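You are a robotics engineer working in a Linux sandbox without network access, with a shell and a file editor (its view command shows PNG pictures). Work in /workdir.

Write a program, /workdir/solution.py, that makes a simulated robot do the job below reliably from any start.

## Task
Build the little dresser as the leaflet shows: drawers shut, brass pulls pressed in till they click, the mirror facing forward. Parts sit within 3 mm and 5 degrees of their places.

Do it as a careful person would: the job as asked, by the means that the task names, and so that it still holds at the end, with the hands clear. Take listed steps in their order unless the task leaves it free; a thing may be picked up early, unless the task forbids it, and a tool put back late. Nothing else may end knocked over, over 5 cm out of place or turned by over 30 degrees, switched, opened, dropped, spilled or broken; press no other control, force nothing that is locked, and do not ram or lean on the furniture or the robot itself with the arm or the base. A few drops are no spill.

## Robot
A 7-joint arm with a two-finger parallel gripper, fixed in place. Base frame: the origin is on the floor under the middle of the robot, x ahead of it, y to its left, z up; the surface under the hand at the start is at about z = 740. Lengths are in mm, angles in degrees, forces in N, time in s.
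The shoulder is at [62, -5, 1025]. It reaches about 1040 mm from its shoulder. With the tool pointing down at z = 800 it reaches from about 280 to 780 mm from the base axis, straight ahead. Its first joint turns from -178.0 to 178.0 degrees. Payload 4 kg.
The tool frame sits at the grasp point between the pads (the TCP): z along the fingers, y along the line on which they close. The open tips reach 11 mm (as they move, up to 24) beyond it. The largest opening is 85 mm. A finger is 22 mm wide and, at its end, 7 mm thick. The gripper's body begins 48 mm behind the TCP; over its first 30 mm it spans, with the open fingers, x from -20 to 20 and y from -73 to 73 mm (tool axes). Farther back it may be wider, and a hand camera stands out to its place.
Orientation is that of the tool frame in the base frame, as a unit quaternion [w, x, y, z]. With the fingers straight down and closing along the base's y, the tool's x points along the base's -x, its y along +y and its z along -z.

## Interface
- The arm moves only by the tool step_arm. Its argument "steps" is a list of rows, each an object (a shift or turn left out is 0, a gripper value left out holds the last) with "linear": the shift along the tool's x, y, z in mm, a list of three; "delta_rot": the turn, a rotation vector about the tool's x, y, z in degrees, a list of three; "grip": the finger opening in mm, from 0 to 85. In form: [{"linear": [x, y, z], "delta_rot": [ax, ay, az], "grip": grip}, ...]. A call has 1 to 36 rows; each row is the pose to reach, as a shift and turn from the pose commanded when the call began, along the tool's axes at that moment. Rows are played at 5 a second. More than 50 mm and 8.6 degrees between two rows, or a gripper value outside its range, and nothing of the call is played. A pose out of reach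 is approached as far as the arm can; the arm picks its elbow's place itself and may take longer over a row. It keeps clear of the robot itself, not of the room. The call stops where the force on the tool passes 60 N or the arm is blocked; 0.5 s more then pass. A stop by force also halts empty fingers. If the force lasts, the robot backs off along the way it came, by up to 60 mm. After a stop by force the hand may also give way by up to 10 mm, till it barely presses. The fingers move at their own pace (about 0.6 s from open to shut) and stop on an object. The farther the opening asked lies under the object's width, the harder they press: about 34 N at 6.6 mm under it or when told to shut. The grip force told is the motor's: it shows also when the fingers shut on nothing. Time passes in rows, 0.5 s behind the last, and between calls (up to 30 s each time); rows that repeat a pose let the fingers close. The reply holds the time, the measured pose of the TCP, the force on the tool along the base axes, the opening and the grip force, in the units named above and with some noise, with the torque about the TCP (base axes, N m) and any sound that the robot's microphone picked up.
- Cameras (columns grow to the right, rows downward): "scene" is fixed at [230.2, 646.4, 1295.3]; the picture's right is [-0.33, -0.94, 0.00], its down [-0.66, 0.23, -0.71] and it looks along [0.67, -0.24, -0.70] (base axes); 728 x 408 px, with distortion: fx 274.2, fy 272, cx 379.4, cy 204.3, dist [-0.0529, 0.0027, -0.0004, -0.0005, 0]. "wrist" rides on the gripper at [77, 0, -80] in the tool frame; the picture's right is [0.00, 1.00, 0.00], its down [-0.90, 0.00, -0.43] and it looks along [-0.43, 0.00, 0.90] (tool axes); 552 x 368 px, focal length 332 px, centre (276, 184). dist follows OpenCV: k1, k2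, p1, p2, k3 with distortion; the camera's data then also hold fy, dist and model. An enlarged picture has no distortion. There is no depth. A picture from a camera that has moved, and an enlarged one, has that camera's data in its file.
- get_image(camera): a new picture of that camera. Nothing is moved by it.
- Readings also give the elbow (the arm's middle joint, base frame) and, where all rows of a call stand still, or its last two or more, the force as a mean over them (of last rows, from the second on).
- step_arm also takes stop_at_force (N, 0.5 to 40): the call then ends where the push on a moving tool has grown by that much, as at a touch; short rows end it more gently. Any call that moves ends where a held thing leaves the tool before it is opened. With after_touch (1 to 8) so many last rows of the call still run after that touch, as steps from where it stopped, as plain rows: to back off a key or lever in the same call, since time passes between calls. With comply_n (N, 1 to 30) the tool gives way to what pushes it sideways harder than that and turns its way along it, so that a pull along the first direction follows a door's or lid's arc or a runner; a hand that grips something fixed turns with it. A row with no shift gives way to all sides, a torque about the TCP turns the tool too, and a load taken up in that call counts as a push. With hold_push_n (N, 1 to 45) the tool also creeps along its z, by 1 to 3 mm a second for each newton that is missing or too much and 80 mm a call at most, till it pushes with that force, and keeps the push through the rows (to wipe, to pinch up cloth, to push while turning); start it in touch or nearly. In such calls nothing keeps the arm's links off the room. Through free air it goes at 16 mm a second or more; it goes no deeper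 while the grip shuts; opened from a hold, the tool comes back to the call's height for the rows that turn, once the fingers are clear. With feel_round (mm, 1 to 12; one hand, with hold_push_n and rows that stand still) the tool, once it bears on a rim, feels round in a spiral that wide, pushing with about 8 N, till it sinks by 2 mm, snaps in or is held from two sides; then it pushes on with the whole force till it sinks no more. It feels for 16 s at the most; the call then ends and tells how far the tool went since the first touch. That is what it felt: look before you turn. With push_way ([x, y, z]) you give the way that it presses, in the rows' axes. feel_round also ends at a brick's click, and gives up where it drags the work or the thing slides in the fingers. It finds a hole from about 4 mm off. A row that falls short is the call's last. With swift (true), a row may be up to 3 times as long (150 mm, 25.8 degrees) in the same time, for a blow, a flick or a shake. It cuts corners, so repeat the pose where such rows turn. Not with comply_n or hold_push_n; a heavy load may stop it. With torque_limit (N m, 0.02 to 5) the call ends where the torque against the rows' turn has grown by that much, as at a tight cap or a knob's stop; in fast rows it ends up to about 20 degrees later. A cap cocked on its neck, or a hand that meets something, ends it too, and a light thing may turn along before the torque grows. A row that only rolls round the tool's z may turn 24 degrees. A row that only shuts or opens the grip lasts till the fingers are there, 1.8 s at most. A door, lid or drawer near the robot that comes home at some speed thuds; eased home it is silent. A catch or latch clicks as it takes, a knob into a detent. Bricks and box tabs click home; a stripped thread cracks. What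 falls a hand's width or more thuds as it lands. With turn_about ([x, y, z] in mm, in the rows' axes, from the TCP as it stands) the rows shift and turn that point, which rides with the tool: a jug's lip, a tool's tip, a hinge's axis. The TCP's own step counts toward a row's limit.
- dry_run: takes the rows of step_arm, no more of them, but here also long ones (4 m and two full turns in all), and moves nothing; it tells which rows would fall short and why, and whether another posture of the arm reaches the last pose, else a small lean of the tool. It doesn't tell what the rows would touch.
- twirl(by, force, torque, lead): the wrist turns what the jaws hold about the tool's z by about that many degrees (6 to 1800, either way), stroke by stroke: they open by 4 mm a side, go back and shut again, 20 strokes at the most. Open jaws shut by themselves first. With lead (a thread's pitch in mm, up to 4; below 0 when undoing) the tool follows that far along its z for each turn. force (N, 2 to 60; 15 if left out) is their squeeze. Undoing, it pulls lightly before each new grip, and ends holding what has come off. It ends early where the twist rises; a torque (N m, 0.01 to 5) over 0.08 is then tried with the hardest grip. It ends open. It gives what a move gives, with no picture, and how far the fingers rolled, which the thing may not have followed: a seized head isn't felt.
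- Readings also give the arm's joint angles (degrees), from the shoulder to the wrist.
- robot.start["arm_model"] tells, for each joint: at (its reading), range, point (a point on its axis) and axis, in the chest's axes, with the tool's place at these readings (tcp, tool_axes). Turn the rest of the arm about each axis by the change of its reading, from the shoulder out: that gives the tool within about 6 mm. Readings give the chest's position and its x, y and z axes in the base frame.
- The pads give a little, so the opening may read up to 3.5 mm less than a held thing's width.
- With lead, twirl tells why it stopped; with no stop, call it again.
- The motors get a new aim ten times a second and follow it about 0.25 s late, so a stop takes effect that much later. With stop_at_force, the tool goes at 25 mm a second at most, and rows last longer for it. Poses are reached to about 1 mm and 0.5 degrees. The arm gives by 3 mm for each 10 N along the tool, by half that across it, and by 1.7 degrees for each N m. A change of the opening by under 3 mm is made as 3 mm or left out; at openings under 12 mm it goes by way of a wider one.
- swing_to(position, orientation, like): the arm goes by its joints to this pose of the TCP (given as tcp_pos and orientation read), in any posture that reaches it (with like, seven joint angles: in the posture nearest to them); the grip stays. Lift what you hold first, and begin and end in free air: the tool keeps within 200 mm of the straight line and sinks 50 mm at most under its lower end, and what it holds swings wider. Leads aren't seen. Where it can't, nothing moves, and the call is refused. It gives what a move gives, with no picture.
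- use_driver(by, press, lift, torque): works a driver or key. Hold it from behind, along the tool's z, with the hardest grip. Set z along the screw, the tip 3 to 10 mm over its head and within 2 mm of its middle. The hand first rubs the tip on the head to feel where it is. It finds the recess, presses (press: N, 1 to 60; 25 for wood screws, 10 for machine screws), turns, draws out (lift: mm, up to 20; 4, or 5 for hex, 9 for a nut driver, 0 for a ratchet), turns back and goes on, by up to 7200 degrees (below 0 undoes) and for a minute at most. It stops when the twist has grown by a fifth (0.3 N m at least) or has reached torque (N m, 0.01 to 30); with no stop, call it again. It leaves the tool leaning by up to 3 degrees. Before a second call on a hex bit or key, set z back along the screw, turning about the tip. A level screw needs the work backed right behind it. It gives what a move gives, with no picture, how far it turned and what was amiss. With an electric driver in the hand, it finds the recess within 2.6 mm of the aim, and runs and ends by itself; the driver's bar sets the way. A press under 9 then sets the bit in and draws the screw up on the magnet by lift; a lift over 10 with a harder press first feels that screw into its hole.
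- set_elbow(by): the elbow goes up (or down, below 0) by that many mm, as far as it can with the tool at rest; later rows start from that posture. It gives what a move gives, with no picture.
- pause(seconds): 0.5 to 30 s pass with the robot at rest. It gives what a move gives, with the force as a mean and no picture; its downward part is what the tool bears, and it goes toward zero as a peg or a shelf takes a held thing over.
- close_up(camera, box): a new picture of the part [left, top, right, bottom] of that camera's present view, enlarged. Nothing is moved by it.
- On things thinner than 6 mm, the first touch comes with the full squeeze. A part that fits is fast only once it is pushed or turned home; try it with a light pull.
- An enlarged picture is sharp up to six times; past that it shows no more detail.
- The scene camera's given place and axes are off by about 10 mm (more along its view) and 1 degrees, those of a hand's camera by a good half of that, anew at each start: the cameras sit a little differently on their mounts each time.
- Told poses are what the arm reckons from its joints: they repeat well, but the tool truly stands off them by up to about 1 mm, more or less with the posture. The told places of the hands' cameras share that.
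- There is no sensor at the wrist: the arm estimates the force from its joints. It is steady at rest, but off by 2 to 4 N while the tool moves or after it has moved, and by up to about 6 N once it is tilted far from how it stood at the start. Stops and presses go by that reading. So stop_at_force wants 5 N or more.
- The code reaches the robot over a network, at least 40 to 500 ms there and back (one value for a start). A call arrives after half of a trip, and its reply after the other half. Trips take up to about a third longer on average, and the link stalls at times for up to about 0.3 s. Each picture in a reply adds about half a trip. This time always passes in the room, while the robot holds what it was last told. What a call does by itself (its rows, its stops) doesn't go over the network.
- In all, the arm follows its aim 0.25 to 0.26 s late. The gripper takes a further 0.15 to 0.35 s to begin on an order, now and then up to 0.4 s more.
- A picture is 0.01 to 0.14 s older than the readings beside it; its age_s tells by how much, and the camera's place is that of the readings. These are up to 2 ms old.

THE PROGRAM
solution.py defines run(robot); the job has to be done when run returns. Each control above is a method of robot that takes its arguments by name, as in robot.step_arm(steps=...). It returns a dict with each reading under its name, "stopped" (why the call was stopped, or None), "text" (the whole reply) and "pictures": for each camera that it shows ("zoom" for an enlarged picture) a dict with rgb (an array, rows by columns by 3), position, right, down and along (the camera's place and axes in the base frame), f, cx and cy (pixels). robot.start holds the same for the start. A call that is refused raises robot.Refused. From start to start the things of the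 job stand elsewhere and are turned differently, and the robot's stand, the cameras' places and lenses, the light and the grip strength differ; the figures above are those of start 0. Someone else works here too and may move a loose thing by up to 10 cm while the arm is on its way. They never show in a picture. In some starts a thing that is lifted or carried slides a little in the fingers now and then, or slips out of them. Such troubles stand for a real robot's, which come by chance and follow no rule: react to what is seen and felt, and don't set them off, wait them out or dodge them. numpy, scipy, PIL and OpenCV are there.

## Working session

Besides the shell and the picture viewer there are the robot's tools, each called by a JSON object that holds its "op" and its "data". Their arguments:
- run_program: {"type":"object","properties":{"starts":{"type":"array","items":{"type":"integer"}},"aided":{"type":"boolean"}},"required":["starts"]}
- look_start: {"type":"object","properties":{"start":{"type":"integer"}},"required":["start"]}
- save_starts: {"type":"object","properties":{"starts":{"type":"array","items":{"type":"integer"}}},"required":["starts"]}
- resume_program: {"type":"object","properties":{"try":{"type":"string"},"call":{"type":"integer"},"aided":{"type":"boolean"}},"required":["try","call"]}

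Start 0 reads:
time: 0.0
tcp_pos: [472.0, -103.5, 1027.6]
orientation: [0.0, 0.0, 1.0, 0.0]
wrist_force: [0.0, 0.0, 0.0]
ft_torque: [0.0, 0.0, 0.0]
gripper_width: 85.1
grip_force: 0.1
joint angles: [23.0, 21.9, 53.5, 90.9, -18.0, 76.4, -147.3]
elbow: [212.0, 56.0, 1413.1]
chest position: [-0.2, 0.0, 1024.8]
chest axes: [[1.0, 0.0, 0.0], [0.0, 1.0, 0.0], [0.0, 0.0, 1.0]]
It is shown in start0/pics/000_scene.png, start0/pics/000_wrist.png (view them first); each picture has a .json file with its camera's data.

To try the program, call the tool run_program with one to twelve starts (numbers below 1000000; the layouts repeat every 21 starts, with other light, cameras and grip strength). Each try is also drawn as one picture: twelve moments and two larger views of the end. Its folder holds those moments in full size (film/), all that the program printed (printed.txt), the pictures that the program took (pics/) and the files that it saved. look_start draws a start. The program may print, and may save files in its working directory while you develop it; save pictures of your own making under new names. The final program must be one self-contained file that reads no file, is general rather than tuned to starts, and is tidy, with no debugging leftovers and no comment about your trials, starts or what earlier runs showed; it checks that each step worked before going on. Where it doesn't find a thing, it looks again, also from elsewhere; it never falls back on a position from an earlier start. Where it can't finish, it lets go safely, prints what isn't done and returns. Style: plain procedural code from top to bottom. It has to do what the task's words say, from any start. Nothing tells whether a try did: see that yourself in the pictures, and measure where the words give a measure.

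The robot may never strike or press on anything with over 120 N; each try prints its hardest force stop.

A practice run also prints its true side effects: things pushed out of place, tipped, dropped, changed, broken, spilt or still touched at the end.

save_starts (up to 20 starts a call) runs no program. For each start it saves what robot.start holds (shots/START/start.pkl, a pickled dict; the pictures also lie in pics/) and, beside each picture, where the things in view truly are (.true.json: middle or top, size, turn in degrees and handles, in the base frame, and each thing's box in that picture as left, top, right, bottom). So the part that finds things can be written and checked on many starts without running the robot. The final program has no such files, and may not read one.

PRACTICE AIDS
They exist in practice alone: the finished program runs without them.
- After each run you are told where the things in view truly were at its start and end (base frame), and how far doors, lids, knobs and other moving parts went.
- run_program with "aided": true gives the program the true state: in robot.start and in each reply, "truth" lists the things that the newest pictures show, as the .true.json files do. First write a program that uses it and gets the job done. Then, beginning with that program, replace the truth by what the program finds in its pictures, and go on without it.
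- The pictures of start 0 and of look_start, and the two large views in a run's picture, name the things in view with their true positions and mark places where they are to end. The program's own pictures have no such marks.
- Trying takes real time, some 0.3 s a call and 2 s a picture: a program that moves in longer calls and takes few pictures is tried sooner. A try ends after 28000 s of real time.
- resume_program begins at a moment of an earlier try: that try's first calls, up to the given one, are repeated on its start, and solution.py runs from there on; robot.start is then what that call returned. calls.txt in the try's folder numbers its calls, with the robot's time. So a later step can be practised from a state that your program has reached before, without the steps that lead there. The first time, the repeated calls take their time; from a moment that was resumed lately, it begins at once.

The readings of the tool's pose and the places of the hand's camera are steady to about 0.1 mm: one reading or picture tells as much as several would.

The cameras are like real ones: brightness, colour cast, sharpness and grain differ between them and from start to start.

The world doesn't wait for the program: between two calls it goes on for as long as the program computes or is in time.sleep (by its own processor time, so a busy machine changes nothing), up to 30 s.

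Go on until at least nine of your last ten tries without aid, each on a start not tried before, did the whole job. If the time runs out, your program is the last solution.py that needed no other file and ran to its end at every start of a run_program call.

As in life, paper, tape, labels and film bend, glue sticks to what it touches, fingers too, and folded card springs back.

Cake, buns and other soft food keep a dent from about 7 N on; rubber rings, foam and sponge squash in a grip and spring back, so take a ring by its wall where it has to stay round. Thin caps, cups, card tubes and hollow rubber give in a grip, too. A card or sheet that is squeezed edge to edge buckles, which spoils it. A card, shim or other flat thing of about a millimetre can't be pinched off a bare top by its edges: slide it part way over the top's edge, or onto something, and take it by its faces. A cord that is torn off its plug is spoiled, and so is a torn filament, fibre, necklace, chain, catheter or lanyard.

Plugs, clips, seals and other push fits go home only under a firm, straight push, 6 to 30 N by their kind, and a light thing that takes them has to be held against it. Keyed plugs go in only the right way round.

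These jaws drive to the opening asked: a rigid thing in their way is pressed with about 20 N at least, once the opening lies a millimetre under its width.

```bash
cd /workdir && ls -laR . | head -50 && cat start0/pics/*.json; nproc; free -g; python3 -c "import numpy, scipy, cv2, PIL; print(numpy.__version__, scipy.__version__, cv2.__version__, PIL.__version__)"; pip list 2>/dev/null
```

```text
.:
total 16
drwxr-xr-x  4 agent agent 4096 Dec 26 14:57 .
drwxr-xr-x 22 root  root  4096 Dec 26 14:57 ..
drwxr-xr-x  2 agent agent 4096 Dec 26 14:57 pics
drwxr-xr-x  3 agent agent 4096 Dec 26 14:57 start0

./pics:
total 8
drwxr-xr-x 2 agent agent 4096 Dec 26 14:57 .
drwxr-xr-x 4 agent agent 4096 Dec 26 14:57 ..

./start0:
total 12
drwxr-xr-x 3 agent agent 4096 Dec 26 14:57 .
drwxr-xr-x 4 agent agent 4096 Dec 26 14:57 ..
drwxr-xr-x 2 agent agent 4096 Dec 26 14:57 pics

./start0/pics:
total 636
drwxr-xr-x 2 agent agent   4096 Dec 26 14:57 .
drwxr-xr-x 3 agent agent   4096 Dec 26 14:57 ..
-rw-r--r-- 1 agent agent    277 Jan  1  1970 000_scene.json
-rw-r--r-- 1 agent agent 362804 Jan  1  1970 000_scene.png
-rw-r--r-- 1 agent agent    193 Jan  1  1970 000_wrist.json
-rw-r--r-- 1 agent agent 269796 Jan  1  1970 000_wrist.png
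{"position": [230.2, 646.4, 1295.3], "right": [-0.3316, -0.9434, 0.0], "down": [-0.6607, 0.2322, -0.7139], "along": [0.6735, -0.2367, -0.7003], "f": 274.2, "cx": 379.4, "cy": 204.3, "fy": 272.0, "dist": [-0.0529, 0.0027, -0.0004, -0.0005, 0], "model": "radial", "age_s": 0.047}{"position": [395.5, -103.3, 1107.6], "right": [-0.0025, 1.0, 0.0006], "down": [0.9026, 0.002, 0.4304], "along": [0.4304, 0.0016, -0.9026], "f": 331.8, "cx": 276.0, "cy": 184.0, "age_s": 0.014}2
               total        used        free      shared  buff/cache   available
Mem:               3           0           3           0           0           3
Swap:              0           0           0
2.3.5 1.16.1 4.12.0 12.3.0
```

View /workdir/start0/pics/000_scene.png

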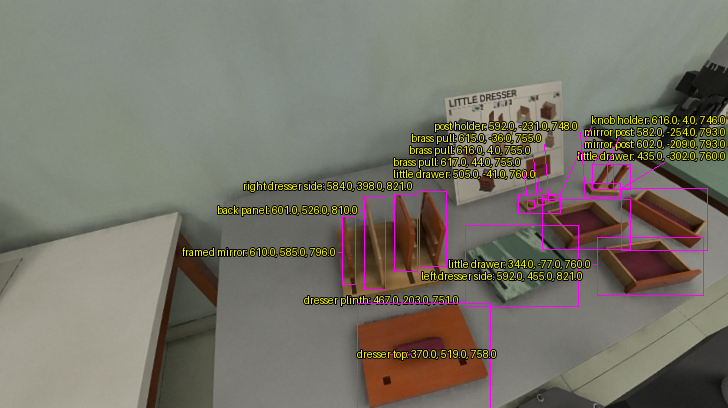

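View /workdir/start0/pics/000_wrist.png

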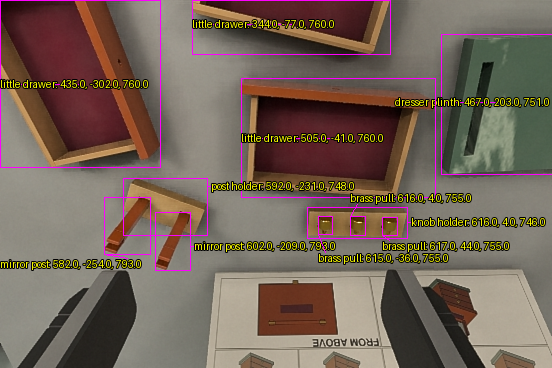

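{"op": "save_starts", "data": {"starts": [0,1,2,3,4,5,6,7,8,9,10,11,12,13,14,15,16,17,18,19]}}

```text
shots/0: start.pkl, pics/000_scene.true.json, pics/000_wrist.true.json
shots/1: start.pkl, pics/000_scene.true.json, pics/000_wrist.true.json
shots/2: start.pkl, pics/000_scene.true.json, pics/000_wrist.true.json
shots/3: start.pkl, pics/000_scene.true.json, pics/000_wrist.true.json
shots/4: start.pkl, pics/000_scene.true.json, pics/000_wrist.true.json
shots/5: start.pkl, pics/000_scene.true.json, pics/000_wrist.true.json
shots/6: start.pkl, pics/000_scene.true.json, pics/000_wrist.true.json
shots/7: start.pkl, pics/000_scene.true.json, pics/000_wrist.true.json
shots/8: start.pkl, pics/000_scene.true.json, pics/000_wrist.true.json
shots/9: start.pkl, pics/000_scene.true.json, pics/000_wrist.true.json
shots/10: start.pkl, pics/000_scene.true.json, pics/000_wrist.true.json
shots/11: start.pkl, pics/000_scene.true.json, pics/000_wrist.true.json
shots/12: start.pkl, pics/000_scene.true.json, pics/000_wrist.true.json
shots/13: start.pkl, pics/000_scene.true.json, pics/000_wrist.true.json
shots/14: start.pkl, pics/000_scene.true.json, pics/000_wrist.true.json
shots/15: start.pkl, pics/000_scene.true.json, pics/000_wrist.true.json
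shots/16: start.pkl, pics/000_scene.true.json, pics/000_wrist.true.json
shots/17: start.pkl, pics/000_scene.true.json, pics/000_wrist.true.json
shots/18: start.pkl, pics/000_scene.true.json, pics/000_wrist.true.json
shots/19: start.pkl, pics/000_scene.true.json, pics/000_wrist.true.json
```

{"op": "look_start", "data": {"start": 1}}

```text
time: 0.0
tcp_pos: [269.8, -372.4, 1065.2]
orientation: [0.0, 0.0, 1.0, 0.0]
wrist_force: [0.0, 0.0, 0.0]
ft_torque: [0.0, 0.0, 0.0]
gripper_width: 85.3
grip_force: 0.1
joint angles: [-60.5, 16.2, 0.3, 83.6, -0.1, 80.1, -119.2]
elbow: [113.0, -104.9, 1429.1]
chest position: [0.0, 0.0, 1024.9]
chest axes: [[1.0, -0.0002, 0.0], [0.0002, 1.0, 0.0], [0.0, 0.0, 1.0]]
pictures: runs/002_start1/pics/000_scene.png, runs/002_start1/pics/000_wrist.png
```

```bash
cd /workdir && ls -R shots/0 runs; cat shots/0/pics/000_scene.true.json; echo; cat shots/0/pics/000_wrist.true.json; python3 -c "
import pickle
d=pickle.load(open('shots/0/start.pkl','rb'))
for k,v in d.items():
    if k=='pictures':
        for c,p in v.items():
            print(c,{kk:(vv.shape if kk=='rgb' else vv) for kk,vv in p.items()})
    else: print(k,':',v)
"
```

```text
runs:
002_start1

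runs/002_start1:
pics

runs/002_start1/pics:
000_scene.json
000_scene.png
000_wrist.json
000_wrist.png

shots/0:
pics
start.pkl

shots/0/pics:
000_scene.json
000_scene.png
000_scene.true.json
000_wrist.json
000_wrist.png
000_wrist.true.json
{"time_s": 0.0, "things": [{"name": "dresser plinth", "centre": [467.0, 203.0, 751.0], "size": [216.0, 140.0, 22.0], "yaw": 93.0, "tilt": 0, "foot_top_z": [740.0, 762.0], "box": [465, 225, 578, 306]}, {"name": "left dresser side", "centre": [592.0, 455.0, 821.0], "size": [17.0, 120.0, 149.0], "yaw": -99.0, "tilt": 0, "foot_top_z": [746.0, 895.0], "box": [394, 194, 417, 271]}, {"name": "right dresser side", "centre": [584.0, 398.0, 821.0], "size": [17.0, 120.0, 149.0], "yaw": -99.0, "tilt": 0, "foot_top_z": [746.0, 895.0], "box": [419, 191, 446, 266]}, {"name": "back panel", "centre": [601.0, 526.0, 810.0], "size": [179.0, 6.0, 127.0], "yaw": -9.0, "tilt": 4, "foot_top_z": [746.0, 874.0], "box": [364, 196, 385, 289]}, {"name": "little drawer", "centre": [344.0, -77.0, 760.0], "size": [188.0, 40.0, 112.0], "yaw": -102.0, "tilt": 90, "foot_top_z": [740.0, 780.0], "box": [597, 237, 703, 295]}, {"name": "little drawer", "centre": [505.0, -41.0, 760.0], "size": [188.0, 40.0, 112.0], "yaw": -95.0, "tilt": 90, "foot_top_z": [740.0, 780.0], "box": [542, 199, 630, 249]}, {"name": "little drawer", "centre": [435.0, -302.0, 760.0], "size": [188.0, 40.0, 112.0], "yaw": -168.0, "tilt": 90, "foot_top_z": [740.0, 780.0], "box": [621, 188, 707, 250]}, {"name": "dresser top", "centre": [370.0, 519.0, 758.0], "size": [212.0, 138.0, 36.0], "yaw": 82.0, "tilt": 0, "foot_top_z": [740.0, 776.0], "box": [357, 303, 490, 409]}, {"name": "mirror post", "centre": [602.0, -209.0, 793.0], "size": [12.0, 15.0, 98.0], "yaw": -114.0, "tilt": 0, "foot_top_z": [744.0,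 842.0], "box": [592, 164, 613, 189]}, {"name": "mirror post", "centre": [582.0, -254.0, 793.0], "size": [12.0, 15.0, 98.0], "yaw": -114.0, "tilt": 0, "foot_top_z": [744.0, 842.0], "box": [607, 164, 630, 189]}, {"name": "framed mirror", "centre": [610.0, 585.0, 796.0], "size": [158.0, 8.0, 100.0], "yaw": -9.0, "tilt": 0, "foot_top_z": [746.0, 846.0], "box": [342, 216, 355, 284]}, {"name": "brass pull", "centre": [617.0, 44.0, 755.0], "size": [16.0, 16.0, 22.0], "yaw": -91.0, "tilt": 90, "foot_top_z": [747.0, 763.0], "box": [527, 200, 534, 208]}, {"name": "brass pull", "centre": [616.0, 4.0, 755.0], "size": [16.0, 16.0, 22.0], "yaw": -91.0, "tilt": 90, "foot_top_z": [747.0, 763.0], "box": [537, 198, 545, 204]}, {"name": "brass pull", "centre": [615.0, -36.0, 755.0], "size": [16.0, 16.0, 22.0], "yaw": -91.0, "tilt": 90, "foot_top_z": [747.0, 763.0], "box": [548, 195, 555, 201]}, {"name": "post holder", "centre": [592.0, -231.0, 748.0], "size": [90.0, 40.0, 16.0], "yaw": -114.0, "tilt": 0, "foot_top_z": [740.0, 756.0], "box": [584, 183, 620, 196]}, {"name": "knob holder", "centre": [616.0, 4.0, 746.0], "size": [120.0, 36.0, 12.0], "yaw": -91.0, "tilt": 0, "foot_top_z": [740.0, 752.0], "box": [518, 194, 560, 213]}]}
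{"time_s": 0.0, "things": [{"name": "dresser plinth", "centre": [467.0, 203.0, 751.0], "size": [216.0, 140.0, 22.0], "yaw": 93.0, "tilt": 0, "foot_top_z": [740.0, 762.0], "box": [441, 34, 552, 174]}, {"name": "left dresser side", "centre": [592.0, 455.0, 821.0], "size": [17.0, 120.0, 149.0], "yaw": -99.0, "tilt": 0, "foot_top_z": [746.0, 895.0]}, {"name": "right dresser side", "centre": [584.0, 398.0, 821.0], "size": [17.0, 120.0, 149.0], "yaw": -99.0, "tilt": 0, "foot_top_z": [746.0, 895.0]}, {"name": "back panel", "centre": [601.0, 526.0, 810.0], "size": [179.0, 6.0, 127.0], "yaw": -9.0, "tilt": 4, "foot_top_z": [746.0, 874.0]}, {"name": "little drawer", "centre": [344.0, -77.0, 760.0], "size": [188.0, 40.0, 112.0], "yaw": -102.0, "tilt": 90, "foot_top_z": [740.0, 780.0], "box": [192, 0, 390, 54]}, {"name": "little drawer", "centre": [505.0, -41.0, 760.0], "size": [188.0, 40.0, 112.0], "yaw": -95.0, "tilt": 90, "foot_top_z": [740.0, 780.0], "box": [241, 78, 435, 197]}, {"name": "little drawer", "centre": [435.0, -302.0, 760.0], "size": [188.0, 40.0, 112.0], "yaw": -168.0, "tilt": 90, "foot_top_z": [740.0, 780.0], "box": [0, 0, 160, 167]}, {"name": "dresser top", "centre": [370.0, 519.0, 758.0], "size": [212.0, 138.0, 36.0], "yaw": 82.0, "tilt": 0, "foot_top_z": [740.0, 776.0]}, {"name": "mirror post", "centre": [602.0, -209.0, 793.0], "size": [12.0, 15.0, 98.0], "yaw": -114.0, "tilt": 0, "foot_top_z": [744.0, 842.0], "box": [155, 212, 190, 270]}, {"name": "mirror post", "centre": [582.0, -254.0, 793.0], "size": [12.0, 15.0, 98.0], "yaw": -114.0, "tilt": 0, "foot_top_z": [744.0, 842.0], "box": [104, 197, 150, 254]}, {"name": "framed mirror", "centre": [610.0, 585.0, 796.0], "size": [158.0, 8.0, 100.0], "yaw": -9.0, "tilt": 0, "foot_top_z": [746.0, 846.0]}, {"name": "brass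 pull", "centre": [617.0, 44.0, 755.0], "size": [16.0, 16.0, 22.0], "yaw": -91.0, "tilt": 90, "foot_top_z": [747.0, 763.0], "box": [382, 217, 397, 235]}, {"name": "brass pull", "centre": [616.0, 4.0, 755.0], "size": [16.0, 16.0, 22.0], "yaw": -91.0, "tilt": 90, "foot_top_z": [747.0, 763.0], "box": [350, 216, 365, 235]}, {"name": "brass pull", "centre": [615.0, -36.0, 755.0], "size": [16.0, 16.0, 22.0], "yaw": -91.0, "tilt": 90, "foot_top_z": [747.0, 763.0], "box": [318, 216, 332, 234]}, {"name": "post holder", "centre": [592.0, -231.0, 748.0], "size": [90.0, 40.0, 16.0], "yaw": -114.0, "tilt": 0, "foot_top_z": [740.0, 756.0], "box": [123, 178, 207, 235]}, {"name": "knob holder", "centre": [616.0, 4.0, 746.0], "size": [120.0, 36.0, 12.0], "yaw": -91.0, "tilt": 0, "foot_top_z": [740.0, 752.0], "box": [307, 207, 407, 238]}]}stopped : None
text : time: 0.0
tcp_pos: [472.0, -103.5, 1027.6]
orientation: [0.0, 0.0, 1.0, 0.0]
wrist_force: [0.0, 0.0, 0.0]
ft_torque: [0.0, 0.0, 0.0]
gripper_width: 85.1
grip_force: 0.1
joint angles: [23.0, 21.9, 53.5, 90.9, -18.0, 76.4, -147.3]
elbow: [212.0, 56.0, 1413.1]
chest position: [-0.2, 0.0, 1024.8]
chest axes: [[1.0, 0.0, 0.0], [0.0, 1.0, 0.0], [0.0, 0.0, 1.0]]
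time : 0.0
tcp_pos : [472.0, -103.5, 1027.6]
orientation : [0.0, 0.0, 1.0, 0.0]
wrist_force : [0.0, 0.0, 0.0]
ft_torque : [0.0, 0.0, 0.0]
gripper_width : 85.1
grip_force : 0.1
joint angles : [23.0, 21.9, 53.5, 90.9, -18.0, 76.4, -147.3]
elbow : [212.0, 56.0, 1413.1]
chest position : [-0.2, 0.0, 1024.8]
chest axes : [[1.0, 0.0, 0.0], [0.0, 1.0, 0.0], [0.0, 0.0, 1.0]]
scene {'position': array([ 230.2,  646.4, 1295.3]), 'right': array([-0.3316, -0.9434,  0.    ]), 'down': array([-0.6607,  0.2322, -0.7139]), 'along': array([ 0.6735, -0.2367, -0.7003]), 'f': 274.2, 'cx': 379.4, 'cy': 204.3, 'fy': 272.0, 'dist': array([-0.0529,  0.0027, -0.0004, -0.0005,  0.    ]), 'model': 'radial', 'age_s': 0.047, 'rgb': (408, 728, 3)}
wrist {'position': array([ 395.5, -103.3, 1107.6]), 'right': array([-2.5e-03,  1.0e+00,  6.0e-04]), 'down': array([0.9026, 0.002 , 0.4304]), 'along': array([ 0.4304,  0.0016, -0.9026]), 'f': 331.8, 'cx': 276.0, 'cy': 184.0, 'age_s': 0.014, 'rgb': (368, 552, 3)}
arm_model : {'at': [23.05, 21.91, 53.47, 90.86, -17.99, 76.35, -147.28], 'range': [[-175.0, 175.0], [-126.0, 126.0], [-175.0, 175.0], [2.0, 145.0], [-175.0, 175.0], [-117.0, 117.0], [-175.0, 175.0]], 'point': [[60.0, 0.0, -128.4], [62.1, -4.9, 0.0], [136.8, 19.9, 195.2], [212.0, 56.0, 388.4], [385.3, -48.1, 337.3], [472.0, -103.6, 312.3], [472.1, -103.5, 144.9]], 'axis': [[0.0, 0.0, 1.0], [-0.3915, 0.9202, 0.0], [-0.3434, -0.1461, -0.9278], [0.4529, 0.8396, -0.2999], [-0.8175, 0.5253, 0.236], [0.5406, 0.8413, 0.0002], [0.0, -0.0002, 1.0]], 'slides': [False, False, False, False, False, False, False], 'tcp': [472.1, -103.4, 2.8], 'tool_axes': [[-1.0, 0.0001, 0.0], [0.0001, 1.0, 0.0002], [0.0, 0.0002, -1.0]]}
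```

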